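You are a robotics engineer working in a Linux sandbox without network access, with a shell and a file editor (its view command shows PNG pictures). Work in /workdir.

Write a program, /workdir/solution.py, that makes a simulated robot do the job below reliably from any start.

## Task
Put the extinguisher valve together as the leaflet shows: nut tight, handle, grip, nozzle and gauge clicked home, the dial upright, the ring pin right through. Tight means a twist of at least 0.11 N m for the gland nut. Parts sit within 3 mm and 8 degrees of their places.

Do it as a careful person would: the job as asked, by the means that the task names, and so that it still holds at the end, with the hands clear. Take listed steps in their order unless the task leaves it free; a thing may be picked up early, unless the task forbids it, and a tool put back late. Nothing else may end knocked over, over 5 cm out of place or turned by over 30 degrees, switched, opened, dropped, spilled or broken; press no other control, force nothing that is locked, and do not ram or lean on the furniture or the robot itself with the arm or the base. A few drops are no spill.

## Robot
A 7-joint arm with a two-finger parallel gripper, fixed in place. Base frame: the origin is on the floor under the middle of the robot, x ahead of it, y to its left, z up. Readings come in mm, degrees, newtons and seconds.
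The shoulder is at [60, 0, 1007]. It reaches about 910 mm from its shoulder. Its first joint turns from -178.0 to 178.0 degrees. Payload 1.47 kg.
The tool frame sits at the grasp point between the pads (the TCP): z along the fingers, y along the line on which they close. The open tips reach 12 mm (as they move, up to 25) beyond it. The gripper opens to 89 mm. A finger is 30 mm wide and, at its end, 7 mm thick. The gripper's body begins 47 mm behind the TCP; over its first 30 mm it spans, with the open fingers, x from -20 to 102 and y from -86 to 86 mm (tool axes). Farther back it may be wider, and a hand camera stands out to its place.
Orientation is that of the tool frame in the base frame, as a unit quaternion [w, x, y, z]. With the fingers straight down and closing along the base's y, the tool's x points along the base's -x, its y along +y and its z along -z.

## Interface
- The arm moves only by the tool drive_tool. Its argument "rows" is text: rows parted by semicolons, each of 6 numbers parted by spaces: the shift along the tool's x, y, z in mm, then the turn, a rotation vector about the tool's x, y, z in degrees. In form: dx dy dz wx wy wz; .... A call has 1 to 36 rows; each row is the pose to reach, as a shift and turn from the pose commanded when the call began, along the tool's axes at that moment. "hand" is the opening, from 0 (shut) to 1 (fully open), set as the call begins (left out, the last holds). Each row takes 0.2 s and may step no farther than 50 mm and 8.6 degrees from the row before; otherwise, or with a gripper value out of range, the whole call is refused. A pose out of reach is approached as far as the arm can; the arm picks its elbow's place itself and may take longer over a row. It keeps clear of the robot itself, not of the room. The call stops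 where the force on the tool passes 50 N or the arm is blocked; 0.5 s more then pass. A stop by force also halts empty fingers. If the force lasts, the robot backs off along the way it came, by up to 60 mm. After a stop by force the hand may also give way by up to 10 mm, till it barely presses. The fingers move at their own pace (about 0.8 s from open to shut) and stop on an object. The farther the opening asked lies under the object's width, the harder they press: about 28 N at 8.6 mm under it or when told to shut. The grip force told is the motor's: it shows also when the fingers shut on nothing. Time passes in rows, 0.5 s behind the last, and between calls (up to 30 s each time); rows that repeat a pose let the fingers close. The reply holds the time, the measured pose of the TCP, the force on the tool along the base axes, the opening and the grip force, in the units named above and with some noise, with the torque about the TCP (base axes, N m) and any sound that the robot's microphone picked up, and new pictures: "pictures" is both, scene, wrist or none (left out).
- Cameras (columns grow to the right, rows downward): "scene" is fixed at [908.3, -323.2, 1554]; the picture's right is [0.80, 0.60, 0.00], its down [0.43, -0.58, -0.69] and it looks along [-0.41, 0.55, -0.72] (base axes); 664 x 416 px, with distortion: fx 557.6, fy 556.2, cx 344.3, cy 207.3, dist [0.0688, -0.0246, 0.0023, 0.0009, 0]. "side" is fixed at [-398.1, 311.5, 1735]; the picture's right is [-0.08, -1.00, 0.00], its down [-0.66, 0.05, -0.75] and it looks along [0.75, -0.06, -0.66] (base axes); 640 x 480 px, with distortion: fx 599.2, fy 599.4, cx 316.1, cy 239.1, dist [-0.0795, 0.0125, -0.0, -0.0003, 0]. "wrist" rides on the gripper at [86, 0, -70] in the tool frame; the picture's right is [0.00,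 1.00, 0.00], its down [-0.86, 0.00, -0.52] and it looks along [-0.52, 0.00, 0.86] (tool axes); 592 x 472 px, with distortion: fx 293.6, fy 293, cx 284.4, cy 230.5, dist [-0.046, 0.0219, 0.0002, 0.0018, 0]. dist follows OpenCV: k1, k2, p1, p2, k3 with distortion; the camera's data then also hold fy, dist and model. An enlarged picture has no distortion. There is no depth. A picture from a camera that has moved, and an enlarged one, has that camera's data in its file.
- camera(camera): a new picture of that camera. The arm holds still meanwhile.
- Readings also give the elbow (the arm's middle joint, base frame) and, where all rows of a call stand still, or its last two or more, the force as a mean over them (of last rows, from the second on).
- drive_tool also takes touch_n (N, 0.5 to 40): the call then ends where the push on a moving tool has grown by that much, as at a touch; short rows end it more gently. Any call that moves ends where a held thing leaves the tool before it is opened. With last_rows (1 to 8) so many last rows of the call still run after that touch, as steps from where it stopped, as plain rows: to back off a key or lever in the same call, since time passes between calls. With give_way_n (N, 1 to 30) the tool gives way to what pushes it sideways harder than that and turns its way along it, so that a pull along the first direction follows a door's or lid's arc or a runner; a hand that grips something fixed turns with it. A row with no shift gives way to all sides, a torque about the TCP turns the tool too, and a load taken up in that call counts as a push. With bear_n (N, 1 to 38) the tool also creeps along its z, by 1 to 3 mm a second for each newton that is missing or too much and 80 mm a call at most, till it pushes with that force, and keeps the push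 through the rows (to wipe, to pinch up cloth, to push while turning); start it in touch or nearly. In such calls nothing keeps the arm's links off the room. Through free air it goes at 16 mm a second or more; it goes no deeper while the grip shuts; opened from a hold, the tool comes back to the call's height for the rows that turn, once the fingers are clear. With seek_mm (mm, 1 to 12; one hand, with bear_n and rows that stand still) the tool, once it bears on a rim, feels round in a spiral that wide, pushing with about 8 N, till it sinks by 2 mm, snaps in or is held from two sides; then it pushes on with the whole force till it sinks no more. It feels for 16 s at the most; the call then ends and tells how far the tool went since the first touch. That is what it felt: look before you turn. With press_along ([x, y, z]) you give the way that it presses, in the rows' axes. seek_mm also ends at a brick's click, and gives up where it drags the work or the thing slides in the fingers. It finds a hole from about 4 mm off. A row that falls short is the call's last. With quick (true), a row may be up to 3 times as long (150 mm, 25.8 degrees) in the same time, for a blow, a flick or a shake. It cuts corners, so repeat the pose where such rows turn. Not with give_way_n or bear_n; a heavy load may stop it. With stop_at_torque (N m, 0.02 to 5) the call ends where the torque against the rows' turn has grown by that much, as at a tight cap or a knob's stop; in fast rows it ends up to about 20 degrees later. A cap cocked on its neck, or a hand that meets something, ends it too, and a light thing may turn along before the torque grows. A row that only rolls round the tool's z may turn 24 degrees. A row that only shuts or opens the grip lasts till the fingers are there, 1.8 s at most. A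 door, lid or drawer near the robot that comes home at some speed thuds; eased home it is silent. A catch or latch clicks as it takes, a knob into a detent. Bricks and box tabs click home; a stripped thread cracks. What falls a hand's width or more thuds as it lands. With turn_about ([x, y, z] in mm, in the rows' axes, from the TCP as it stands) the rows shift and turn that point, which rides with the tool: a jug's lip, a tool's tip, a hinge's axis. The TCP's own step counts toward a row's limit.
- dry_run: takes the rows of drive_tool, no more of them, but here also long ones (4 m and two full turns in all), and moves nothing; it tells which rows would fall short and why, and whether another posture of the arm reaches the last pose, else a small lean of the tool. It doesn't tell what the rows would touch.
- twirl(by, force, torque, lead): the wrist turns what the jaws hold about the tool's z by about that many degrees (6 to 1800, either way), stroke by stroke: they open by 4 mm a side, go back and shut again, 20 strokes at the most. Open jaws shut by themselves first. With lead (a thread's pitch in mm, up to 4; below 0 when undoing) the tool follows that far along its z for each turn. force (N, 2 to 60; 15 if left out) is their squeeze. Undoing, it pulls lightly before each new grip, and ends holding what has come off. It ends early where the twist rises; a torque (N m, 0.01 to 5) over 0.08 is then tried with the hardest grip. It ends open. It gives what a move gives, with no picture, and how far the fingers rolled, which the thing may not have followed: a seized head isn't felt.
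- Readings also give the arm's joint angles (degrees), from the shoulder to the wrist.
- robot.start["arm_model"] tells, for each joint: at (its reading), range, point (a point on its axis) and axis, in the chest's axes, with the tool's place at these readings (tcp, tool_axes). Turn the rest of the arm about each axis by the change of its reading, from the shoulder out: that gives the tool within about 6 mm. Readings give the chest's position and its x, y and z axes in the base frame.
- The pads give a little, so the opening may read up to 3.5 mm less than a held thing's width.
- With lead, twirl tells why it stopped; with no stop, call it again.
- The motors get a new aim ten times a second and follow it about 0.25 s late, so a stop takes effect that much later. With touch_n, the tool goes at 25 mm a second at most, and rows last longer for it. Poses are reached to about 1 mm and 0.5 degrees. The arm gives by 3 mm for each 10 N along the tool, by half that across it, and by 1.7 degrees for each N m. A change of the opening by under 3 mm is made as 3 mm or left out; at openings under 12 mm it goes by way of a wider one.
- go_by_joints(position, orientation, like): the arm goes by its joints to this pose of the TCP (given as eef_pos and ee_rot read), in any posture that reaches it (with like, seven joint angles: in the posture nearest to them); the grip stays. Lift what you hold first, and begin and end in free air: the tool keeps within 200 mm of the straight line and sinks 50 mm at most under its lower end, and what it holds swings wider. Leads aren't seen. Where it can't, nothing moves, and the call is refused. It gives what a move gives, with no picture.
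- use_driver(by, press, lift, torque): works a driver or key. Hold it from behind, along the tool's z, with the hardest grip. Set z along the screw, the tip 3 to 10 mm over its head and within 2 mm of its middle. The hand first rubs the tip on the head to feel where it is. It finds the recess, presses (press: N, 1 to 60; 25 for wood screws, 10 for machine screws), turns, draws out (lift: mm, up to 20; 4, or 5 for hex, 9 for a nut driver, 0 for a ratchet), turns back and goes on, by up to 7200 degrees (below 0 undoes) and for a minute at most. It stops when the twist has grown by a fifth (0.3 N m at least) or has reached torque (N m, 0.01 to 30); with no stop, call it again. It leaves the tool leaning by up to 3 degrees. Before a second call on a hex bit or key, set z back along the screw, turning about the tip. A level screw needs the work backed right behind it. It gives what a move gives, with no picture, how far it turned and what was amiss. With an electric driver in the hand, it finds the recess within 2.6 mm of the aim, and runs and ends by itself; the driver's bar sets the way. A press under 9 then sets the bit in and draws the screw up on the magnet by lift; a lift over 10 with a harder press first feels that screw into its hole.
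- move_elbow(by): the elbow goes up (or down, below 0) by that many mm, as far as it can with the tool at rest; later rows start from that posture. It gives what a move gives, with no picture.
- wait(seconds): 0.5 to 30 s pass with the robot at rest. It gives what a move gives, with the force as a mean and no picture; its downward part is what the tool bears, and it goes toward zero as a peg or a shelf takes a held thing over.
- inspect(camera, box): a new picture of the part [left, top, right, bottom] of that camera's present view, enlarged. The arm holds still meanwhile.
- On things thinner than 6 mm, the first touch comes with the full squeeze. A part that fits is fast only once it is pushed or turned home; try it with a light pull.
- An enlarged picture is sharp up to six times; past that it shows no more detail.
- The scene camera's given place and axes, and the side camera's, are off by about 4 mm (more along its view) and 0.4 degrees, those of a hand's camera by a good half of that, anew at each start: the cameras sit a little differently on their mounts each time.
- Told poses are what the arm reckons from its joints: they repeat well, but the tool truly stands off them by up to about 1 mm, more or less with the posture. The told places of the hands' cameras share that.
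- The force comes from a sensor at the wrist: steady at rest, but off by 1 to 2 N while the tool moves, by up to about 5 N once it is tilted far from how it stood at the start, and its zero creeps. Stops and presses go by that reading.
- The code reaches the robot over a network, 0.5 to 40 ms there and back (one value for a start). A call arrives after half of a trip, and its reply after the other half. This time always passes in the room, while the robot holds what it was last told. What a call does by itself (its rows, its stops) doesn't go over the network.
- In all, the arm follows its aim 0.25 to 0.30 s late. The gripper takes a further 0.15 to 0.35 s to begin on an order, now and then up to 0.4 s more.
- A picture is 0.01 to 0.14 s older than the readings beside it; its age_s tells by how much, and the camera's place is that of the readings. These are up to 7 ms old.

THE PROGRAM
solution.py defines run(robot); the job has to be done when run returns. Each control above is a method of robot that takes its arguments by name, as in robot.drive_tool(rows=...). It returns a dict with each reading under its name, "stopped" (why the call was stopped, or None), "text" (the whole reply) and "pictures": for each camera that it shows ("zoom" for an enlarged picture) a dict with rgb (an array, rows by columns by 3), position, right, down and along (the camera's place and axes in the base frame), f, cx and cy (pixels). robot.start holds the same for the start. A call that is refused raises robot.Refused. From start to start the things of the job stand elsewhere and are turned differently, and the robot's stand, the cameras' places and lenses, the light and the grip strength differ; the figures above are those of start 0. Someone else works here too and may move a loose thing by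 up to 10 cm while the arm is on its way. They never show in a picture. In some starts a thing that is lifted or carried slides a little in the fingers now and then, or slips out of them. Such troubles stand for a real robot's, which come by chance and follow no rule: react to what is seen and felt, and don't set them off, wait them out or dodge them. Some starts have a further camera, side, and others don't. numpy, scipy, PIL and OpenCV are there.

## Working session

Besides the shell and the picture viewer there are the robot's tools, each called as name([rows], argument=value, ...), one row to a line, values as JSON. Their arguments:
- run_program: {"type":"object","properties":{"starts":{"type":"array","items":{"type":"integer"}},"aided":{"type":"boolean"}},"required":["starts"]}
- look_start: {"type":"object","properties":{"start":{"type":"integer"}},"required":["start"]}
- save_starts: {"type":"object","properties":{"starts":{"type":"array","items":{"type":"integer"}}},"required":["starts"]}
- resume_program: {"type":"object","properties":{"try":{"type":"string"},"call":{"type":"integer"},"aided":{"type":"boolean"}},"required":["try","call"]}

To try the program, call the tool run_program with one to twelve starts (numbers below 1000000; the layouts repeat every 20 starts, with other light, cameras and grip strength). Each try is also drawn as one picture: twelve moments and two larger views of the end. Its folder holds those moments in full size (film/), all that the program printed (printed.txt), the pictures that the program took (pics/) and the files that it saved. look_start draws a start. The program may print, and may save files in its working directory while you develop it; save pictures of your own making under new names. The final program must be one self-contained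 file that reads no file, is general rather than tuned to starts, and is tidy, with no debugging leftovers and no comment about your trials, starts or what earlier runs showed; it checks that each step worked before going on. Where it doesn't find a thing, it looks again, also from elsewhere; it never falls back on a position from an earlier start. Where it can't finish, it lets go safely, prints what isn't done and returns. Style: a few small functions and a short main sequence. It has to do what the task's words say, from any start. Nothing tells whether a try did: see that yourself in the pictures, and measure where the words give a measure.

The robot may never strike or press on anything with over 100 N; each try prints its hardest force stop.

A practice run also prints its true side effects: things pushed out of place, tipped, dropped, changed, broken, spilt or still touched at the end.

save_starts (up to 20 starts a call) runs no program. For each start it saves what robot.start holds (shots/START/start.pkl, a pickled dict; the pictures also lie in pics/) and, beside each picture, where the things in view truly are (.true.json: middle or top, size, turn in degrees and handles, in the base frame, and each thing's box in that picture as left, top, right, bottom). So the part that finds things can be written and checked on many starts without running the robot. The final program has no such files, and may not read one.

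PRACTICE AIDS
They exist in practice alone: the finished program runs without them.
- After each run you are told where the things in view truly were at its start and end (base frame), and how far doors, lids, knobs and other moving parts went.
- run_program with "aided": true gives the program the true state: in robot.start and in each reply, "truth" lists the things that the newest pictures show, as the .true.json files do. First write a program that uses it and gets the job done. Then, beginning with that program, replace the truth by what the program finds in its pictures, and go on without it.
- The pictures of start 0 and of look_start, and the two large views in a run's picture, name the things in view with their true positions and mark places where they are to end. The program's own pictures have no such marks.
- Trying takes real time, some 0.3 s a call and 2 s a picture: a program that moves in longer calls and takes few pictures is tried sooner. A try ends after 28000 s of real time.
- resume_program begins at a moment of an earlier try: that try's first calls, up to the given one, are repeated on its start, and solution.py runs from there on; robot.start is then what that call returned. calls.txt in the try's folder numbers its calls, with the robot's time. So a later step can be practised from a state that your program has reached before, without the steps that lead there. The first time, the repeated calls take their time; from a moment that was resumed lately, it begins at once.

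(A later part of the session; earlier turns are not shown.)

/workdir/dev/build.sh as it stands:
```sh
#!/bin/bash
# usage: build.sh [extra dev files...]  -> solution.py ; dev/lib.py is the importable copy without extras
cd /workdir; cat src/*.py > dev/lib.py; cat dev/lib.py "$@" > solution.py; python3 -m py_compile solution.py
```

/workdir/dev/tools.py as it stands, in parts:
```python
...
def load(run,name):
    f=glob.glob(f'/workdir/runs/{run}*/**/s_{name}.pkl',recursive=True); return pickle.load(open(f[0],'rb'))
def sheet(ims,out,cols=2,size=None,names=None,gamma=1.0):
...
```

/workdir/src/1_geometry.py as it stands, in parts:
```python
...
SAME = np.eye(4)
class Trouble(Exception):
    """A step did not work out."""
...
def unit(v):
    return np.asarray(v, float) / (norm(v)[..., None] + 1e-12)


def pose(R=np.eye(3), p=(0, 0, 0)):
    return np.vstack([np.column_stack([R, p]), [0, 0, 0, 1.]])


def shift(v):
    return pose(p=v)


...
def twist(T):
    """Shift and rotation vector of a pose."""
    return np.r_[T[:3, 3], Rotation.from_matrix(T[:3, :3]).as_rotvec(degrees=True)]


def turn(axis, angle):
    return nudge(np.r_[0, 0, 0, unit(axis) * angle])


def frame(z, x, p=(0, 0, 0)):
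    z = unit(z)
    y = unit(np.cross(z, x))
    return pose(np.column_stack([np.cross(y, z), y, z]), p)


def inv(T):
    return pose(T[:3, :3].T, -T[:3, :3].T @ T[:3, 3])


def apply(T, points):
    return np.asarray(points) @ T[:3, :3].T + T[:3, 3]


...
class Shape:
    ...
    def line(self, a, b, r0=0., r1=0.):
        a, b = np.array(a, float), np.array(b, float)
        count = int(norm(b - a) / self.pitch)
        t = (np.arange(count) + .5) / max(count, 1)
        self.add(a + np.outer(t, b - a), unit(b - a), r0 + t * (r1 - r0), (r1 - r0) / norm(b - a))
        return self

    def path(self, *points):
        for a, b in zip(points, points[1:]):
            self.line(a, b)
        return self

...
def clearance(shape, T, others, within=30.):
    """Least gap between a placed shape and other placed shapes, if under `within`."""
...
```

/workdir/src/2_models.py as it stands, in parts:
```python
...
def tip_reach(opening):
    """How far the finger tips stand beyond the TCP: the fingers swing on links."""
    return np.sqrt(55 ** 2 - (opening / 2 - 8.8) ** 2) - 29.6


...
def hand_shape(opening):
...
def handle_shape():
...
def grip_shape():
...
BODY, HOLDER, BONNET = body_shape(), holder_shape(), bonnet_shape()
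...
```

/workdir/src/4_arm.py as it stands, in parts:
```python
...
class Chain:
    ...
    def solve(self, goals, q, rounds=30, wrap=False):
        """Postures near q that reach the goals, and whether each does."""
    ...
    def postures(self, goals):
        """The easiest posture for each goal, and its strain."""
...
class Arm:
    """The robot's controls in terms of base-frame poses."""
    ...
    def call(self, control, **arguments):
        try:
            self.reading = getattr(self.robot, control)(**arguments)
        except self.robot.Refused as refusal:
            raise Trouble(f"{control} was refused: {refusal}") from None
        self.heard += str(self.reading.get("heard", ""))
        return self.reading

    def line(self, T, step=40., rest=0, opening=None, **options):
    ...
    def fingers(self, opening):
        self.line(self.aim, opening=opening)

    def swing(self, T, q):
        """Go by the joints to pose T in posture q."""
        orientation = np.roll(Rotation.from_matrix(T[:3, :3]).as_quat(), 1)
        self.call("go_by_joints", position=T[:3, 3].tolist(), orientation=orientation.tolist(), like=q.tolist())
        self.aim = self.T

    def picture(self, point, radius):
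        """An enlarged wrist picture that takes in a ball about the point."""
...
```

```bash
cd /workdir && cat > dev/x_common.py <<'EOF'

import pickle
np.set_printoptions(precision=2, suppress=True, linewidth=200)
B = shift([545.13, 141.8, 750.3]) @ turn(Z, -45.09)
def say(a, tag):
    r = a.reading; print(tag, apply(inv(B), r["eef_pos"]), "F", B[:3, :3].T @ a.force, "M", B[:3, :3].T @ r["torque"], "w", r["gripper_width"], r.get("heard", ""), r["stopped"] or "")
def back(T, d): return shift(-d * T[:3, 2]) @ T
def over(a, T, z=980):
    a.line(shift(Z * max(0, z - a.aim[2, 3])) @ a.aim); U = shift(Z * max(0, z - T[2, 3])) @ T
    q, s = a.chain.postures([T]); q2, ok = a.chain.solve([U], q[0]); print("posture", q[0], s, q2[0], ok); a.swing(U, q2[0]); print(" got", a.q, twist(inv(U) @ a.T))
def pick(a, T, w, app=50):
    over(a, back(T, app)); a.line(back(T, app), opening=w); a.line(back(T, 10)); a.line(T, step=4, rest=2)
    a.fingers(0); say(a, "grip"); a.line(shift(Z * 30) @ T, step=10)
def truth(a, name, cam="scene"):
    r = a.robot.camera(camera=cam)
    for t in r["truth"]:
        if name in t["name"]: print("  truth", t["name"], apply(inv(B), t["centre"]), t["yaw"] + 45, t["tilt"], np.array(t["foot_top_z"]) - 750)
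def keep(name, v): pickle.dump(dict(rgb=v.rgb, T=v.told, f=v.f, c=v.centre, hand=v.screens[0][1] if v.screens else None), open(f"s_{name}.pkl", "wb"))
def tool_at(z, x, tip_at, w): return frame(z, x, tip_at - unit(z) * tip_reach(w))
def push(a, d, total, fmax=42, step=2):
    for i in range(int(total / step)):
        a.line(shift(d * step) @ a.aim, rest=2); say(a, "  +")
        if -np.dot(a.force, d) > fmax or a.reading["stopped"] or a.reading.get("heard"): break
EOF
cat > dev/e8.py <<'EOF'
def run(robot):
    a = Arm(robot); BX, BY = B[:3, 0], B[:3, 1]
    print(robot.start.keys())
    P = pose(Rotation.from_euler("ZYX", [-62.42, -1.58, -3.4], degrees=True).as_matrix(), [699.94, 89.46, 752.68])
    goal = B @ pose(np.column_stack([X, Z, -Y]), [-11.9, 24.8, 119])
    opts = []
    for flip in (SAME, turn(Z, 180)):
      for beta in (-50, -45, 45, 50):
        z = apply(turn(Y, beta), -Z)
        for sx in (1, -1):
            G = tool_at(z, sx * np.cross(Y, z), 59.5 * Z + 8 * z, 3)
            s = a.chain.postures([P @ flip @ G, goal @ G])[1]
            c = clearance(hand_shape(20), goal @ G, [(BODY, B), (handle_shape(), B @ shift(77 * Z)), (grip_shape(), B @ shift([20, 0, 124]))])
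            print(beta, sx, s, c); opts.append((s.sum() + (c < 3) * 100, flip, G))
    _, flip, G = min(opts, key=lambda o: o[0])
    pick(a, P @ flip @ G, 25); a.line(shift(30 * Z) @ a.aim)
    T = goal @ G; over(a, shift(-BY * 70) @ T, 1000); a.line(shift(-BY * 70) @ T); a.line(shift(-BY * 52) @ T, rest=2); say(a, "pre"); keep("a", a.picture(apply(B, [-12, -35, 119]), 45)); truth(a, "pin")
    a.line(shift(BY * 2) @ T, step=2, touch_n=3); say(a, "pin touch"); print(apply(inv(B), T[:3, 3])); keep("b", a.picture(apply(B, [-12, -20, 119]), 45))
    push(a, BY, 8, 10); truth(a, "pin")
    a.line(a.T, rest=1); a.fingers(20); a.line(shift(-BY * 60) @ a.aim); truth(a, "pin")
    P = shift([682.2, -148.4, 749.5]) @ turn(Z, -45); c = s = .7071
    G = tool_at(-Z * c - Y * s, -Y, np.array([0, -7, 13.]), 30)
    pick(a, P @ G, 46)
    goal = B @ pose(np.column_stack([X, Z, -Y]), [0, -18, 60]); T = goal @ G
    over(a, shift(-BY * 60) @ T, 1000); a.line(shift(-BY * 60) @ T); a.line(shift(-BY * 15) @ T, rest=2); keep("c", a.picture(goal[:3, 3] - BY * 20, 40)); truth(a, "gauge")
    a.line(shift(BY) @ T, step=2, touch_n=3); say(a, "gauge touch"); print(apply(inv(B), T[:3, 3]))
    push(a, BY, 30); keep("d", a.picture(goal[:3, 3] - BY * 20, 40))
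    a.line(a.T, rest=1); a.fingers(45); a.line(shift(-BY * 60) @ a.aim); truth(a, "gauge")
    P = frame(np.array([-.966, .25, .07]), np.cross(Z, [-.966, .25, .07]), [745.15, -93.43, 756.15]); print(P)
    c, s = np.cos(np.radians(35)), np.sin(np.radians(35))
    G = tool_at(-Y * c - Z * s, -Z, np.array([0, 2, 24.]), 18)
    pick(a, P @ G, 36)
    goal = B @ pose(np.column_stack([Y, Z, X]), [21, 0, 60]); T = goal @ G
    over(a, shift(BX * 60) @ T, 1000); a.line(shift(BX * 60) @ T); a.line(shift(BX * 15) @ T, rest=2); keep("e", a.picture(goal[:3, 3] + BX * 20, 45)); truth(a, "nozzle")
    a.line(shift(-BX) @ T, step=2, touch_n=3); say(a, "nozzle touch"); print(apply(inv(B), T[:3, 3]))
    push(a, -BX, 30); keep("f", a.picture(goal[:3, 3] + BX * 20, 45))
    a.line(a.T, rest=1); a.fingers(36); a.line(back(a.aim, 60)); truth(a, "nozzle")
EOF
bash dev/build.sh dev/x_common.py dev/e8.py
```

```text
(no output)
```

resume_program(try="009_start2", call=156, aided=true)

```text
start 2: the program crashed; ended at 256 s after 0 calls; force stops 0; side effects: none; picture: runs/011_start2/film.png
truly, at the start (base frame, mm): valve spring middle [642.0, 187.0, 762.0], turned 7.0 degrees; valve stem middle [606.0, 221.0, 772.0], turned -73.0 degrees; ring pin middle [702.0, 92.0, 791.0], turned -62.0 degrees; gland nut middle [533.0, -40.0, 758.0], turned 146.0 degrees; carrying handle middle [516.0, 294.0, 769.0], turned -173.0 degrees; squeeze grip middle [363.0, 154.0, 758.0], turned 158.0 degrees; pressure gauge middle [683.0, -148.0, 762.0], turned -45.0 degrees; nozzle middle [719.0, -86.0, 759.0], turned -79.0 degrees; valve parts holder middle [661.0, 36.0, 762.0], turned -62.0 degrees
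truly, at the end (base frame, mm): ring pin middle [702.0, 92.0, 791.0], turned -62.0 degrees; gland nut middle [546.0, 143.0, 848.0], turned -121.0 degrees; carrying handle middle [523.0, 166.0, 855.0], turned -45.0 degrees; squeeze grip middle [525.0, 164.0, 882.0], turned -45.0 degrees; pressure gauge middle [683.0, -148.0, 762.0], turned -45.0 degrees; nozzle middle [719.0, -86.0, 759.0], turned -79.0 degrees; valve parts holder middle [661.0, 36.0, 762.0], turned -62.0 degrees; leaflet middle [710.0, 375.0, 883.0], turned -44.0 degrees; tap bonnet middle [786.0, -126.0, 759.0], turned 135.0 degrees; tap bonnet middle [836.0, -76.0, 759.0], turned 135.0 degrees; tap bonnet middle [885.0, -27.0, 759.0], turned 135.0 degrees
Traceback (most recent call last):
  File "solution.py", line 655, in run
    a = Arm(robot); BX, BY = B[:3, 0], B[:3, 1]
  File "solution.py", line 571, in __init__
    self.lens = robot.start["pictures"]["wrist"]
                ~~~~~~~~~~~~~~~~~~~~~~~^^^^^^^^^
KeyError: 'wrist'
```

```bash
cd /workdir && python3 - <<'EOF'
p='src/4_arm.py';s=open(p).read()
s=s.replace('''self.lens = robot.start["pictures"]["wrist"]''','''self.lens = self.call("camera", camera="wrist")["pictures"]["wrist"]''')
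open(p,'w').write(s)
EOF
bash dev/build.sh dev/x_common.py dev/e8.py
```

```text
(no output)
```

resume_program(try="009_start2", call=156, aided=true)

```text
start 2: the program crashed; ended at 273 s after 14 calls; force stops 0; side effects: none; picture: runs/012_start2/film.png
truly, at the start (base frame, mm): valve spring middle [642.0, 187.0, 762.0], turned 7.0 degrees; valve stem middle [606.0, 221.0, 772.0], turned -73.0 degrees; ring pin middle [702.0, 92.0, 791.0], turned -62.0 degrees; gland nut middle [533.0, -40.0, 758.0], turned 146.0 degrees; carrying handle middle [516.0, 294.0, 769.0], turned -173.0 degrees; squeeze grip middle [363.0, 154.0, 758.0], turned 158.0 degrees; pressure gauge middle [683.0, -148.0, 762.0], turned -45.0 degrees; nozzle middle [719.0, -86.0, 759.0], turned -79.0 degrees; valve parts holder middle [661.0, 36.0, 762.0], turned -62.0 degrees
truly, at the end (base frame, mm): valve stem middle [545.0, 143.0, 851.0], turned 15.0 degrees; ring pin middle [598.0, 80.0, 762.0], turned 91.0 degrees; gland nut middle [546.0, 143.0, 848.0], turned -121.0 degrees; carrying handle middle [523.0, 166.0, 855.0], turned -45.0 degrees; squeeze grip middle [525.0, 164.0, 882.0], turned -45.0 degrees; pressure gauge middle [683.0, -148.0, 762.0], turned -45.0 degrees; nozzle middle [719.0, -86.0, 759.0], turned -79.0 degrees; valve parts holder middle [661.0, 36.0, 763.0], turned -62.0 degrees; leaflet middle [710.0, 375.0, 883.0], turned -44.0 degrees; tap bonnet middle [786.0, -126.0, 759.0], turned 135.0 degrees; tap bonnet middle [836.0, -76.0, 759.0], turned 135.0 degrees; tap bonnet middle [885.0, -27.0, 759.0], turned 135.0 degrees; tap plunger middle [839.0, -165.0, 773.0], turned 135.0 degrees
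dict_keys(['stopped', 'text', 'time_s', 'eef_pos', 'ee_rot', 'force', 'torque', 'gripper_width', 'grip_force', 'joint angles', 'elbow', 'chest position', 'chest axes', '2.59 times; it has an f, cx and cy of its own', 'truth', 'pictures', 'arm_model'])
-50 1 [0.22 2.52] -1.0373363
-50 -1 [0.23 2.52] -1.0373363
-45 1 [0.19 3.3 ] -0.69828033
-45 -1 [0.2 3.3] -0.69828033
45 1 [ inf 0.36] -0.69828033
45 -1 [ inf 0.37] -0.69828033
50 1 [ inf 0.33] -1.0373363
50 -1 [ inf 0.33] -1.0373363
-50 1 [ inf 2.52] -1.0373363
-50 -1 [ inf 2.52] -1.0373363
-45 1 [inf 3.3] -0.69828033
-45 -1 [inf 3.3] -0.69828033
45 1 [0.2  0.36] -0.69828033
45 -1 [0.19 0.37] -0.69828033
50 1 [0.23 0.33] -1.0373363
50 -1 [0.22 0.33] -1.0373363
posture [ 31.85  43.35  -4.86  84.18 -53.23  68.54 -62.97] [0.2] [ 32.26  34.11  -4.25  79.59 -50.68  77.76 -73.8 ] [ True]
 got [ 32.3  34.2  -4.3  79.5 -50.5  77.6 -73.7] [ 0.17  0.61  0.37 -0.04  0.19  0.13]
grip [132.93  80.52  73.1 ] F [-0.01  0.17  0.51] M [-0.01 -0.04  0.02] w 4.0  
posture [-27.48  36.47   2.09 117.21  61.54 102.12 -66.4 ] [0.26] [-28.75  18.3    2.32 120.76  64.81 109.51 -53.24] [ True]
 got [-28.2  18.2   1.8 120.7  64.8 109.5 -53. ] [ 0.11 -0.2   0.43 -0.24 -0.11  0.17]
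pre [  0.41 -96.89 118.3 ] F [ 0.37 -0.21  0.02] M [ 0.   -0.01 -0.02] w 0.0  
Traceback (most recent call last):
  File "solution.py", line 670, in run
    T = goal @ G; over(a, shift(-BY * 70) @ T, 1000); a.line(shift(-BY * 70) @ T); a.line(shift(-BY * 52) @ T, rest=2); say(a, "pre"); keep("a", a.picture(apply(B, [-12, -35, 119]), 45)); truth(a, "pin")
                                                                                                                                                 ~~~~~~~~~^^^^^^^^^^^^^^^^^^^^^^^^^^^^^^^
  File "solution.py", line 628, in picture
    return View(reply["pictures"]["zoom"], self.mount, [(hand_shape(round(self.opening)), self.T)], self.wood)
                                                                          ^^^^^^^^^^^^
  File "solution.py", line 583, in opening
    return self.reading["gripper_width"]
           ~~~~~~~~~~~~^^^^^^^^^^^^^^^^^
KeyError: 'gripper_width'
```

View /workdir/runs/012_start2/film.png

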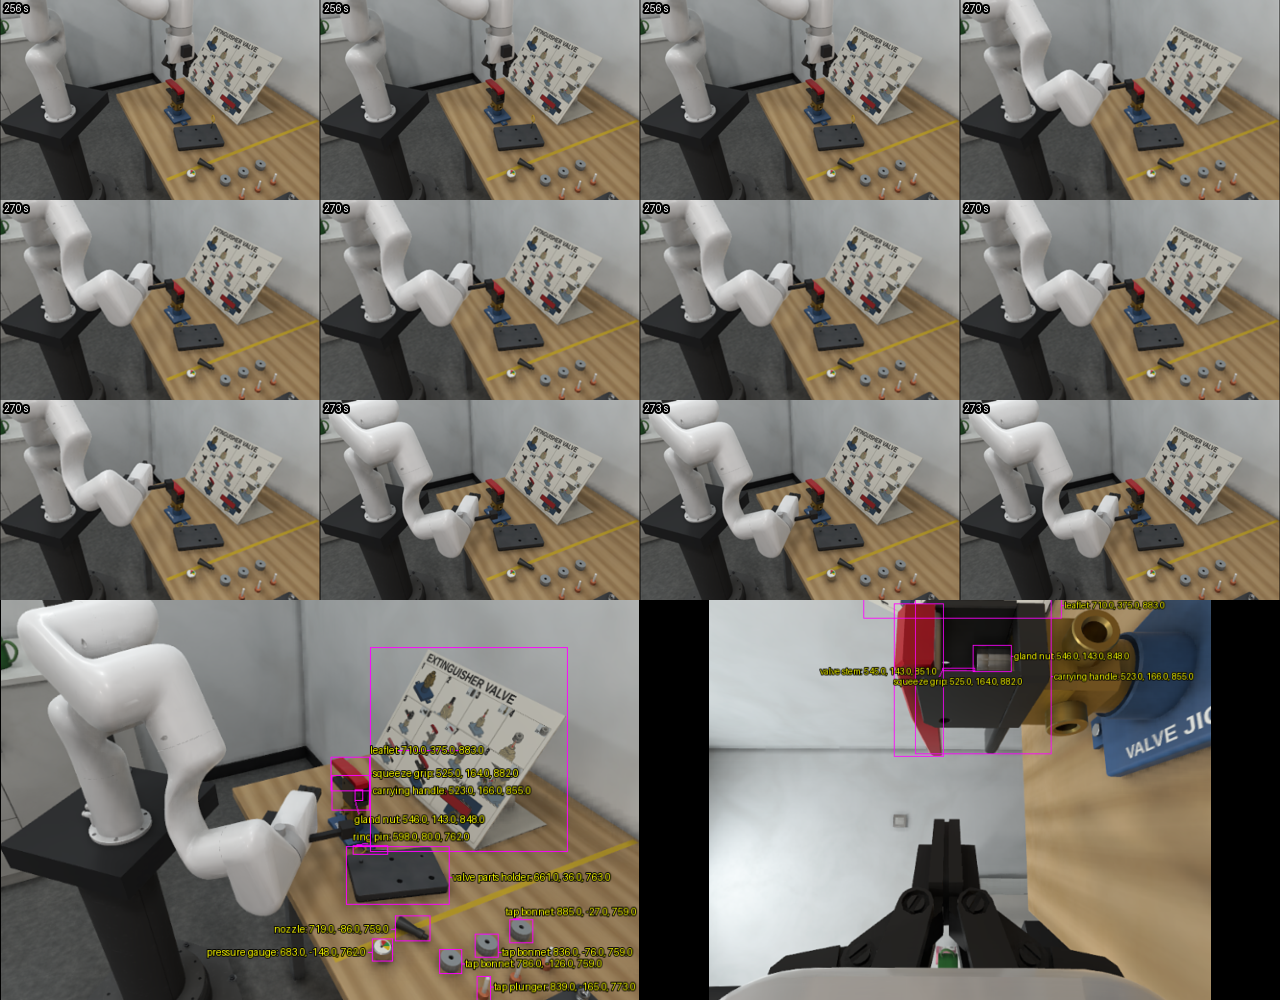

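```bash
cd /workdir && ls runs/012_start2 runs/012_start2/film; tail -16 runs/012_start2/calls.txt | cut -c1-260
```

```text
runs/012_start2:
calls.txt
film
film.png
pics
printed.txt
solution.py

runs/012_start2/film:
00_256s.png
01_256s.png
02_256s.png
03_270s.png
04_270s.png
05_270s.png
06_270s.png
07_270s.png
08_270s.png
09_273s.png
10_273s.png
11_273s.png
155 253.6 s inspect
156 255.9 s inspect
157 255.9 s camera
158 257.0 s drive_tool
159 258.7 s go_by_joints
160 260.2 s drive_tool
161 261.1 s drive_tool
162 262.6 s drive_tool
163 264.0 s drive_tool
164 265.1 s drive_tool
165 266.0 s drive_tool
166 267.2 s drive_tool
167 270.2 s go_by_joints
168 271.7 s drive_tool
169 272.8 s drive_tool
170 272.9 s inspect
```

```bash
cd /workdir && cat runs/012_start2/printed.txt | tail -30 | head -12; python3 -c "
import cv2,glob,numpy as np
fs=sorted(glob.glob('runs/012_start2/film/*.png'))
ims=[cv2.imread(f) for f in fs];print(ims[0].shape)
sel=[ims[i][80:330,230:500] for i in (2,3,4,8,9,11)]
sel=[cv2.resize(s,None,fx=1.7,fy=1.7,interpolation=cv2.INTER_CUBIC) for s in sel]
cv2.imwrite('v/a.png',np.vstack([np.hstack(sel[:3]),np.hstack(sel[3:])]))"
```

```text
50 -1 [ inf 0.33] -1.0373363
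-50 1 [ inf 2.52] -1.0373363
-50 -1 [ inf 2.52] -1.0373363
-45 1 [inf 3.3] -0.69828033
-45 -1 [inf 3.3] -0.69828033
45 1 [0.2  0.36] -0.69828033
45 -1 [0.19 0.37] -0.69828033
50 1 [0.23 0.33] -1.0373363
50 -1 [0.22 0.33] -1.0373363
posture [ 31.85  43.35  -4.86  84.18 -53.23  68.54 -62.97] [0.2] [ 32.26  34.11  -4.25  79.59 -50.68  77.76 -73.8 ] [ True]
 got [ 32.3  34.2  -4.3  79.5 -50.5  77.6 -73.7] [ 0.17  0.61  0.37 -0.04  0.19  0.13]
grip [132.93  80.52  73.1 ] F [-0.01  0.17  0.51] M [-0.01 -0.04  0.02] w 4.0  
(400, 640, 3)
```

View /workdir/v/a.png

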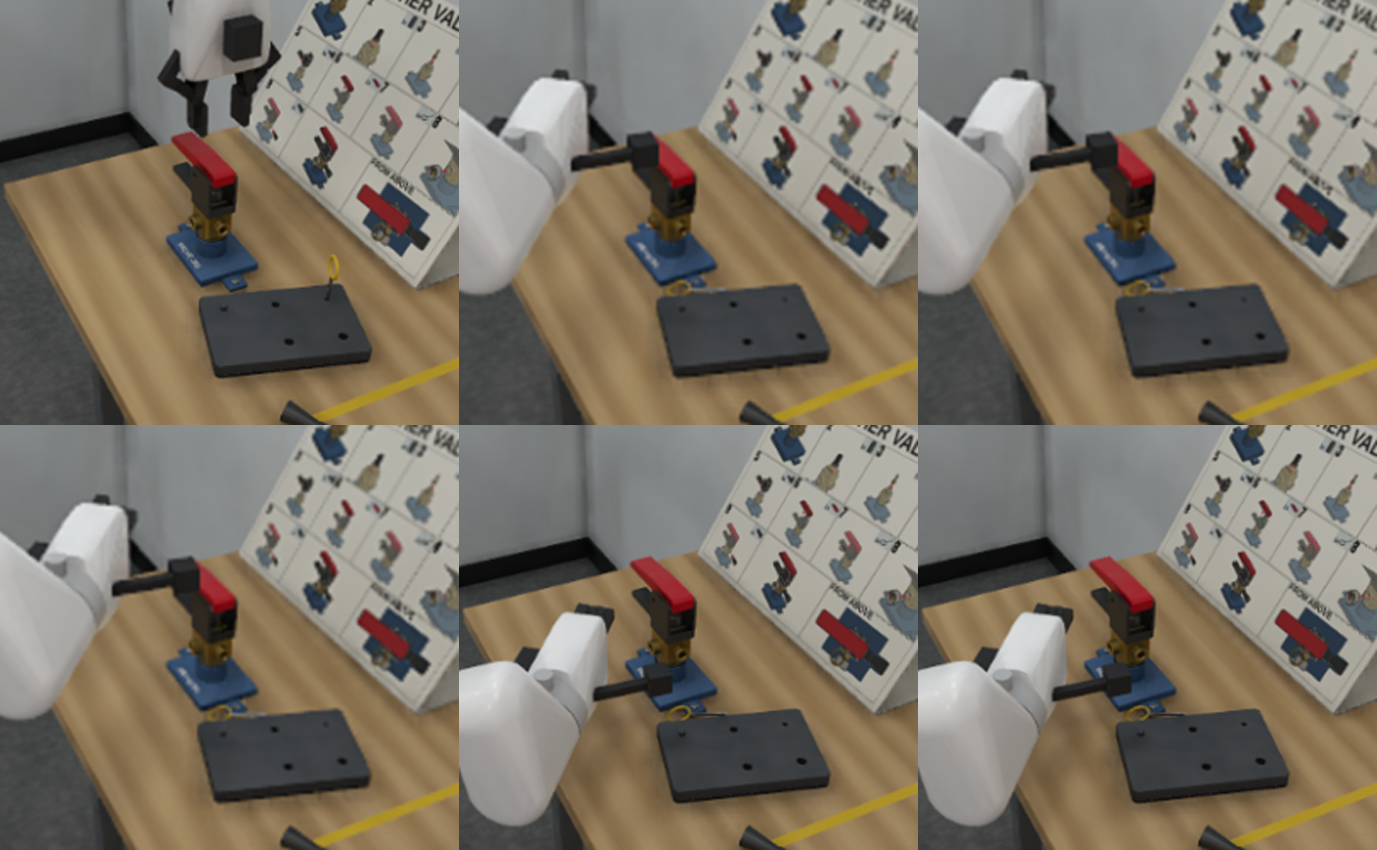

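```bash
cd /workdir && python3 - <<'EOF'
p='src/4_arm.py';s=open(p).read()
s=s.replace('''            self.reading = getattr(self.robot, control)(**arguments)
        except self.robot.Refused as refusal:
            raise Trouble(f"{control} was refused: {refusal}") from None
        self.heard += str(self.reading.get("heard", ""))
        return self.reading
''','''            reply = getattr(self.robot, control)(**arguments)
        except self.robot.Refused as refusal:
            raise Trouble(f"{control} was refused: {refusal}") from None
        self.heard += str(reply.get("heard", ""))
        if "gripper_width" in reply:
            self.reading = reply
        return reply
''')
open(p,'w').write(s)
EOF
cat >> dev/x_common.py <<'EOF'
_call = Arm.call
def _logged(self, control, **k):
    r = _call(self, control, **k)
    if "gripper_width" in r: print("    [%s] t=%.1f" % (control, r["time_s"]), np.array(r["eef_pos"]), "w", r["gripper_width"], r["grip_force"], np.array(r["force"]), r.get("heard", ""), r["stopped"] or "", [k for k in r if k not in KNOWN])
    return r
KNOWN = ('stopped', 'text', 'time_s', 'eef_pos', 'ee_rot', 'force', 'torque', 'gripper_width', 'grip_force', 'joint angles', 'elbow', 'chest position', 'chest axes', 'truth', 'pictures', "heard", "joints allow a turn about the tool's z of")
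Arm.call = _logged
EOF
bash dev/build.sh dev/x_common.py dev/e8.py
```

```text
(no output)
```

resume_program(try="009_start2", call=156, aided=true)

```text
start 2: the program crashed; ended at 287 s after 28 calls; force stops 0; side effects: none; picture: runs/013_start2/film.png
truly, at the start (base frame, mm): valve spring middle [642.0, 187.0, 762.0], turned 7.0 degrees; valve stem middle [606.0, 221.0, 772.0], turned -73.0 degrees; ring pin middle [702.0, 92.0, 791.0], turned -62.0 degrees; gland nut middle [533.0, -40.0, 758.0], turned 146.0 degrees; carrying handle middle [516.0, 294.0, 769.0], turned -173.0 degrees; squeeze grip middle [363.0, 154.0, 758.0], turned 158.0 degrees; pressure gauge middle [683.0, -148.0, 762.0], turned -45.0 degrees; nozzle middle [719.0, -86.0, 759.0], turned -79.0 degrees; valve parts holder middle [661.0, 36.0, 762.0], turned -62.0 degrees
truly, at the end (base frame, mm): valve stem middle [545.0, 143.0, 851.0], turned 15.0 degrees; ring pin middle [393.0, 144.0, 752.0], turned 36.0 degrees; gland nut middle [546.0, 143.0, 848.0], turned -121.0 degrees; carrying handle middle [523.0, 166.0, 855.0], turned -45.0 degrees; squeeze grip middle [525.0, 164.0, 882.0], turned -45.0 degrees; pressure gauge middle [683.0, -148.0, 762.0], turned -45.0 degrees; nozzle middle [719.0, -86.0, 759.0], turned -79.0 degrees; valve parts holder middle [661.0, 36.0, 763.0], turned -62.0 degrees; tap bonnet middle [786.0, -126.0, 759.0], turned 135.0 degrees; leaflet middle [710.0, 375.0, 883.0], turned -44.0 degrees
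13 118.1 ] F [-0.22 -5.5   0.78] M [0.11 0.03 0.07] w 4.0  
    [drive_tool] t=279.9 [485.   79.8 868.7] w 4.0 26.0 [-7.  -6.1  1.8]   ['mean force']
  + [  1.46 -86.36 118.4 ] F [-0.5  -8.87  1.81] M [0.17 0.04 0.12] w 4.0  
    [drive_tool] t=281.1 [488.   84.1 869.4] w 4.0 25.6 [ 0.3 -0.3  1.3]   ['mean force']
  + [  0.53 -81.2  119.1 ] F [ 0.37 -0.34  1.1 ] M [ 0.13  0.03 -0.03] w 4.0  
    [drive_tool] t=282.2 [489.6  84.9 869.4] w 4.0 25.6 [-0.9 -0.7  0.7]   ['mean force']
  + [  1.09 -79.5  119.1 ] F [-0.11 -1.15  0.74] M [0.08 0.03 0.  ] w 4.0  
  truth ring pin [-12.18 -47.35 118.7 ] 180.0 90 [117. 122.]
    [drive_tool] t=283.2 [489.5  84.7 870.4] w 4.0 25.8 [-0.2 -0.5 -0.3]   []
    [drive_tool] t=284.3 [489.5  84.7 870.4] w 20.1 0.1 [-0.3 -0.5 -0.3]   ['mean force']
    [drive_tool] t=285.3 [446.8  42.7 870.4] w 20.1 0.0 [-0.2 -0.4 -0.1] thud  []
  truth ring pin [-104.72 -106.18   10.7 ] 80.0 99 [ 1. 21.]
    [drive_tool] t=286.6 [446.7  43.1 980.9] w 20.1 0.1 [-0.1 -0.4 -0.2]   []
posture [  9.08  76.81 -29.76  29.46  -2.87 105.62 127.07] [inf] [ 11.37  65.65 -38.78  29.46  -0.8  115.75 116.64] [False]
Traceback (most recent call last):
  File "solution.py", line 685, in run
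    pick(a, P @ G, 46)
    ~~~~^^^^^^^^^^^^^^
  File "solution.py", line 644, in pick
    over(a, back(T, app)); a.line(back(T, app), opening=w); a.line(back(T, 10)); a.line(T, step=4, rest=2)
    ~~~~^^^^^^^^^^^^^^^^^
  File "solution.py", line 642, in over
    q, s = a.chain.postures([T]); q2, ok = a.chain.solve([U], q[0]); print("posture", q[0], s, q2[0], ok); a.swing(U, q2[0]); print(" got", a.q, twist(inv(U) @ a.T))
                                                                                                           ~~~~~~~^^^^^^^^^^
  File "solution.py", line 619, in swing
    self.call("go_by_joints", position=T[:3, 3].tolist(), orientation=orientation.tolist(), like=q.tolist())
    ~~~~~~~~~^^^^^^^^^^^^^^^^^^^^^^^^^^^^^^^^^^^^^^^^^^^^^^^^^^^^^^^^^^^^^^^^^^^^^^^^^^^^^^^^^^^^^^^^^^^^^^^
  File "solution.py", line 658, in _logged
    r = _call(self, control, **k)
  File "solution.py", line 593, in call
    raise Trouble(f"{control} was refused: {refusal}") from None
<run_path>.Trouble: go_by_joints was refused: it found no way there; nothing moved
```

```bash
cd /workdir && sed -n 18,200p runs/013_start2/printed.txt | cut -c1-220
```

```text
    [drive_tool] t=257.0 [553.5 135.6 980.1] w 44.0 0.0 [-0.1 -0.1 -0.1]   []
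posture [ 31.85  43.35  -4.86  84.18 -53.23  68.54 -62.97] [0.2] [ 32.26  34.11  -4.25  79.59 -50.68  77.76 -73.8 ] [ True]
    [go_by_joints] t=259.5 [680.8 140.4 979.9] w 44.0 0.1 [-0.1 -0.1  0. ]   []
 got [ 32.2  34.3  -4.2  79.3 -50.7  77.9 -73.7] [0.02 0.55 0.08 0.03 0.01 0.17]
    [drive_tool] t=261.0 [679.6 139.3 853.6] w 25.1 0.1 [ 0.  -0.1 -0.3]   []
    [drive_tool] t=262.6 [693.2 112.2 829.1] w 25.1 0.1 [-0.1  0.   0.1]   []
    [drive_tool] t=264.9 [695.7 104.4 821.9] w 25.1 0.0 [0.1 0.1 0.3]   ['mean force']
    [drive_tool] t=266.2 [696.  104.7 823.4] w 4.0 25.5 [1.2 0.6 0.6]   ['mean force']
grip [132.79  80.66  73.1 ] F [0.15 0.66 0.36] M [ 0.08 -0.04  0.02] w 4.0  
    [drive_tool] t=267.4 [695.4 104.1 852.5] w 4.0 25.3 [ 0.1  0.  -0.2]   []
    [drive_tool] t=268.3 [695.9 105.2 882.7] w 4.0 25.8 [ 0.1 -0.1  0.1]   []
    [drive_tool] t=269.4 [695.8 104.4 999.9] w 4.0 25.7 [ 0.  -0.2 -0.4]   []
posture [-27.48  36.47   2.09 117.21  61.54 102.12 -66.4 ] [0.26] [-28.75  18.3    2.32 120.76  64.81 109.51 -53.24] [ True]
    [go_by_joints] t=273.0 [ 463.7   59.3 1000.3] w 4.0 25.9 [-0.1 -0.6 -0.1]   []
 got [-30.7  18.3   4.5 120.8  64.5 109.1 -53. ] [-0.34 -0.3  -0.13  0.   -0.12  0.  ]
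    [drive_tool] t=274.4 [464.9  59.4 868.6] w 4.0 25.8 [ 0.2 -0.7  0.1]   []
    [drive_tool] t=275.5 [477.   72.  868.5] w 4.0 26.3 [-0.1 -0.5 -0.2]   ['mean force']
pre [  1.33 -97.53 118.2 ] F [ 0.52 -0.03 -0.22] M [ 0.01  0.   -0.02] w 4.0  
  truth ring pin [-11.44 -65.02 118.7 ] 180.0 90 [116. 121.]
    [drive_tool] t=277.6 [484.1  79.3 868.4] w 4.0 26.4 [-0.4 -0.6 -0.2]  stopped in row 8: the force on the tool changed by as much as was asked; the commanded pose now lies on the row's line, as far along as the tool g
pin touch [  1.18 -87.35 118.1 ] F [ 0.14 -0.71 -0.2 ] M [ 0.04  0.01 -0.01] w 4.0  stopped in row 8: the force on the tool changed by as much as was asked; the commanded pose now lies on the row's line, as far along as 
[  1.06 -45.57 119.  ]
    [drive_tool] t=278.8 [484.5  79.2 868.4] w 4.0 26.0 [-4.3 -4.   0.8]   ['mean force']
  + [  1.53 -87.13 118.1 ] F [-0.22 -5.5   0.78] M [0.11 0.03 0.07] w 4.0  
    [drive_tool] t=279.9 [485.   79.8 868.7] w 4.0 26.0 [-7.  -6.1  1.8]   ['mean force']
  + [  1.46 -86.36 118.4 ] F [-0.5  -8.87  1.81] M [0.17 0.04 0.12] w 4.0  
    [drive_tool] t=281.1 [488.   84.1 869.4] w 4.0 25.6 [ 0.3 -0.3  1.3]   ['mean force']
  + [  0.53 -81.2  119.1 ] F [ 0.37 -0.34  1.1 ] M [ 0.13  0.03 -0.03] w 4.0  
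    [drive_tool] t=282.2 [489.6  84.9 869.4] w 4.0 25.6 [-0.9 -0.7  0.7]   ['mean force']
  + [  1.09 -79.5  119.1 ] F [-0.11 -1.15  0.74] M [0.08 0.03 0.  ] w 4.0  
  truth ring pin [-12.18 -47.35 118.7 ] 180.0 90 [117. 122.]
    [drive_tool] t=283.2 [489.5  84.7 870.4] w 4.0 25.8 [-0.2 -0.5 -0.3]   []
    [drive_tool] t=284.3 [489.5  84.7 870.4] w 20.1 0.1 [-0.3 -0.5 -0.3]   ['mean force']
    [drive_tool] t=285.3 [446.8  42.7 870.4] w 20.1 0.0 [-0.2 -0.4 -0.1] thud  []
  truth ring pin [-104.72 -106.18   10.7 ] 80.0 99 [ 1. 21.]
    [drive_tool] t=286.6 [446.7  43.1 980.9] w 20.1 0.1 [-0.1 -0.4 -0.2]   []
posture [  9.08  76.81 -29.76  29.46  -2.87 105.62 127.07] [inf] [ 11.37  65.65 -38.78  29.46  -0.8  115.75 116.64] [False]
Traceback (most recent call last):
  File "solution.py", line 685, in run
    pick(a, P @ G, 46)
    ~~~~^^^^^^^^^^^^^^
  File "solution.py", line 644, in pick
    over(a, back(T, app)); a.line(back(T, app), opening=w); a.line(back(T, 10)); a.line(T, step=4, rest=2)
    ~~~~^^^^^^^^^^^^^^^^^
  File "solution.py", line 642, in over
    q, s = a.chain.postures([T]); q2, ok = a.chain.solve([U], q[0]); print("posture", q[0], s, q2[0], ok); a.swing(U, q2[0]); print(" got", a.q, twist(inv(U) @ a.T))
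                                                                                                           ~~~~~~~^^^^^^^^^^
  File "solution.py", line 619, in swing
    self.call("go_by_joints", position=T[:3, 3].tolist(), orientation=orientation.tolist(), like=q.tolist())
    ~~~~~~~~~^^^^^^^^^^^^^^^^^^^^^^^^^^^^^^^^^^^^^^^^^^^^^^^^^^^^^^^^^^^^^^^^^^^^^^^^^^^^^^^^^^^^^^^^^^^^^^^
  File "solution.py", line 658, in _logged
    r = _call(self, control, **k)
  File "solution.py", line 593, in call
    raise Trouble(f"{control} was refused: {refusal}") from None
<run_path>.Trouble: go_by_joints was refused: it found no way there; nothing moved
```

```bash
cd /workdir && python3 -c "
import sys; sys.path.insert(0,'dev')
from tools import *
sheet([load('013',n) for n in 'ab'],'v/a.png',2,(740,590))"
```

```text
(no output)
```

View /workdir/v/a.png

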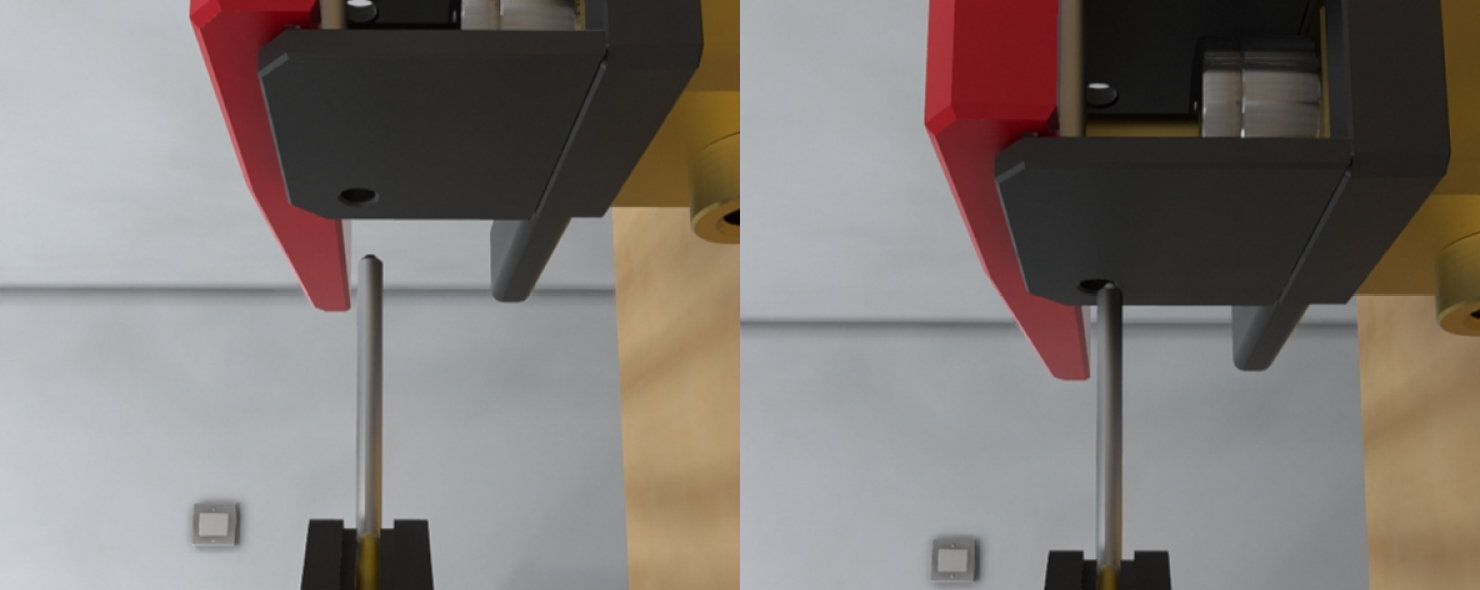

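```bash
cd /workdir && cat > dev/t2.py <<'EOF'
import sys; sys.path.insert(0,'/workdir/dev')
from tools import *
from lib import *
J={0:(620,285,-45),1:(614,210,-45),2:(545,142,-45),3:(435,-136,-90),4:(586,-185,-90),5:(479,282,-45),6:(442,252,-45),7:(444,247,-45),8:(544,140,-45),9:(578,248,-45),10:(438,252,-45),11:(400,282,-45),12:(508,248,-45),13:(580,250,-45),14:(470,282,-45),15:(508,248,-45),16:(139,538,0),17:(470,212,-45),18:(436,-243,-90),19:(545,278,-45)}
if __name__=='__main__':
  allp={}
  for i in range(20):
    B=shift([J[i][0],J[i][1],750])@turn(Z,J[i][2]); th={}
    for f in glob.glob(f'shots/{i}/pics/*.true.json'):
        for t in json.load(open(f))['things']: th[t['name']]=t
    s=pickle.load(open(f'shots/{i}/start.pkl','rb'))
    print(i,'robot',apply(inv(B),[60,0,1007])[:2].round(),s['chest position'][2],' '.join('%s(%d,%d,%d)'%(n.split()[-1][:4],*apply(inv(B),t['centre'])) for n,t in sorted(th.items())))
EOF
python3 dev/t2.py; grep -h -o "leaflet middle[^;]*;" runs/*/printed.txt | head
```

```text
0 robot [-194. -598.] 1006.8 hand(-123,28,19) nut(-11,-149,8) nozz(229,-84,36) gaug(128,48,12) pin(164,-26,41) grip(-206,-111,8) spri(-2,61,12) stem(237,115,22)
1 robot [-243. -540.] 1007.1 hand(-164,92,19) nut(10,-115,8) nozz(249,-61,36) gaug(224,111,12) pin(189,2,41) grip(-167,-78,8) spri(224,-97,30) stem(96,74,22)
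2 robot [-243. -443.] 1007.0 hand(-127,86,19) nut(120,-137,8) nozz(284,-38,9) gaug(302,-107,12) pin(146,75,41) grip(-137,-120,8) hold(156,7,12) spri(36,100,12) stem(-12,98,22)
3 robot [-136. -375.] 1007.0 hand(-158,83,19) nut(-60,-103,8) nozz(266,6,9) gaug(105,109,12) pin(137,33,41) grip(-190,-80,8) bonn(359,51,9) plun(424,51,23) spri(488,-8,17) hold(166,-29,12) spri(91,5,7) stem(198,80,22)
4 robot [-185. -526.] 1006.9 hand(-135,87,19) nut(48,-74,8) nozz(257,-38,9) gaug(284,154,12) pin(111,-11,41) grip(-201,-68,8) hold(142,-73,12) spri(-6,59,12) stem(-2,-121,22)
5 robot [ -97. -496.] 1007.0 hand(-155,29,19) nut(47,-102,8) leaf(85,251,133) nozz(296,-21,9) gaug(292,55,12) pin(137,44,41) grip(-187,-108,8) spri(172,-138,12) stem(-88,-99,22)
6 robot [ -92. -448.] 1007.0 hand(-112,95,19) nut(83,-97,8) nozz(289,-33,9) gaug(91,79,12) pin(151,4,41) grip(-48,-89,8) bonn(360,-24,9) hold(187,-55,12) spri(3,-156,12) stem(188,116,22)
7 robot [ -97. -446.] 1007.1 hand(-144,39,19) nut(36,-109,8) leaf(-16,269,133) nozz(234,-84,9) gaug(151,111,12) pin(142,-2,41) grip(-177,-94,8) bonn(355,-21,9) hold(162,-69,12) spri(292,46,12) stem(324,-150,22)
8 robot [-243. -441.] 1007.1 hand(-160,23,19) nut(-2,-111,8) leaf(0,270,133) nozz(270,-18,9) gaug(165,110,12) pin(152,35,41) grip(-147,-114,8) spri(-6,112,12) stem(93,-28,22)
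9 robot [-191. -542.] 1007.0 hand(-176,62,19) nut(10,-82,8) nozz(263,-7,9) gaug(308,72,12) pin(147,45,41) grip(-143,-74,8) hold(178,-16,12) spri(-68,-54,12) stem(23,95,22)
10 robot [ -89. -445.] 1007.0 hand(-147,72,19) nut(15,-106,8) leaf(-4,256,133) nozz(267,-11,9) gaug(296,136,12) pin(132,47,41) grip(-115,-99,8) bonn(363,118,9) plun(428,-11,23) hold(168,-12,12) spri(-107,-8,12) stem(-25,104,22)
11 robot [ -41. -440.] 1006.9 hand(-160,43,19) nut(1,-140,8) leaf(70,292,133) nozz(271,-60,9) gaug(166,94,12) pin(155,36,41) grip(-123,-93,8) spri(55,113,12) stem(78,-30,22)
12 robot [-141. -492.] 1007.0 hand(-154,26,19) nut(58,-153,8) nozz(231,-67,9) gaug(258,111,12) pin(134,45,41) grip(-69,-132,8) spri(15,-67,7) stem(31,-85,22)
13 robot [-191. -544.] 1007.0 hand(-153,19,19) nut(-94,-169,8) nozz(289,-4,9) gaug(288,39,15) pin(176,45,41) grip(-214,-106,8) hold(214,-12,12) spri(118,-117,12) stem(103,-65,22)
14 robot [ -91. -489.] 1007.0 hand(-144,94,19) nut(-105,-9,8) nozz(272,-87,9) gaug(161,62,22) pin(101,49,41) grip(-165,-110,8) hold(147,-2,12) spri(201,-164,12) stem(0,95,22)
15 robot [-141. -492.] 1007.0 hand(-130,55,19) nut(59,-84,8) nozz(285,-35,9) gaug(96,103,12) pin(172,-8,41) grip(-161,-53,8) hold(222,-57,12) spri(-140,-108,12) stem(213,93,22)
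16 robot [ -79. -538.] 1007.1 hand(17,107,19) nut(157,-112,8) nozz(276,-20,9) gaug(287,131,12) pin(149,97,41) grip(28,-103,8) spri(-118,-10,12) stem(105,-105,22)
17 robot [-140. -440.] 1006.9 hand(-164,70,19) nut(-50,-89,8) leaf(6,277,133) nozz(253,-31,9) gaug(287,15,12) pin(183,91,41) grip(-182,-67,8) hold(194,23,12) spri(79,-103,12) stem(14,-101,22)
18 robot [-243. -376.] 1006.7 hand(-108,76,19) nut(-20,-130,8) nozz(211,-63,36) gaug(296,2,12) pin(164,9,41) grip(-176,-63,8) hold(181,-57,12) spri(-68,-80,12) stem(22,-83,22)
19 robot [-146. -540.] 1006.9 hand(-183,73,19) nut(-60,-128,8) nozz(171,-48,36) gaug(167,126,12) pin(122,24,41) grip(-172,-107,8) bonn(356,55,9) plun(420,-4,23) spri(485,-4,17) hold(141,-42,12) spri(265,-11,12) stem(21,-101,22)
```

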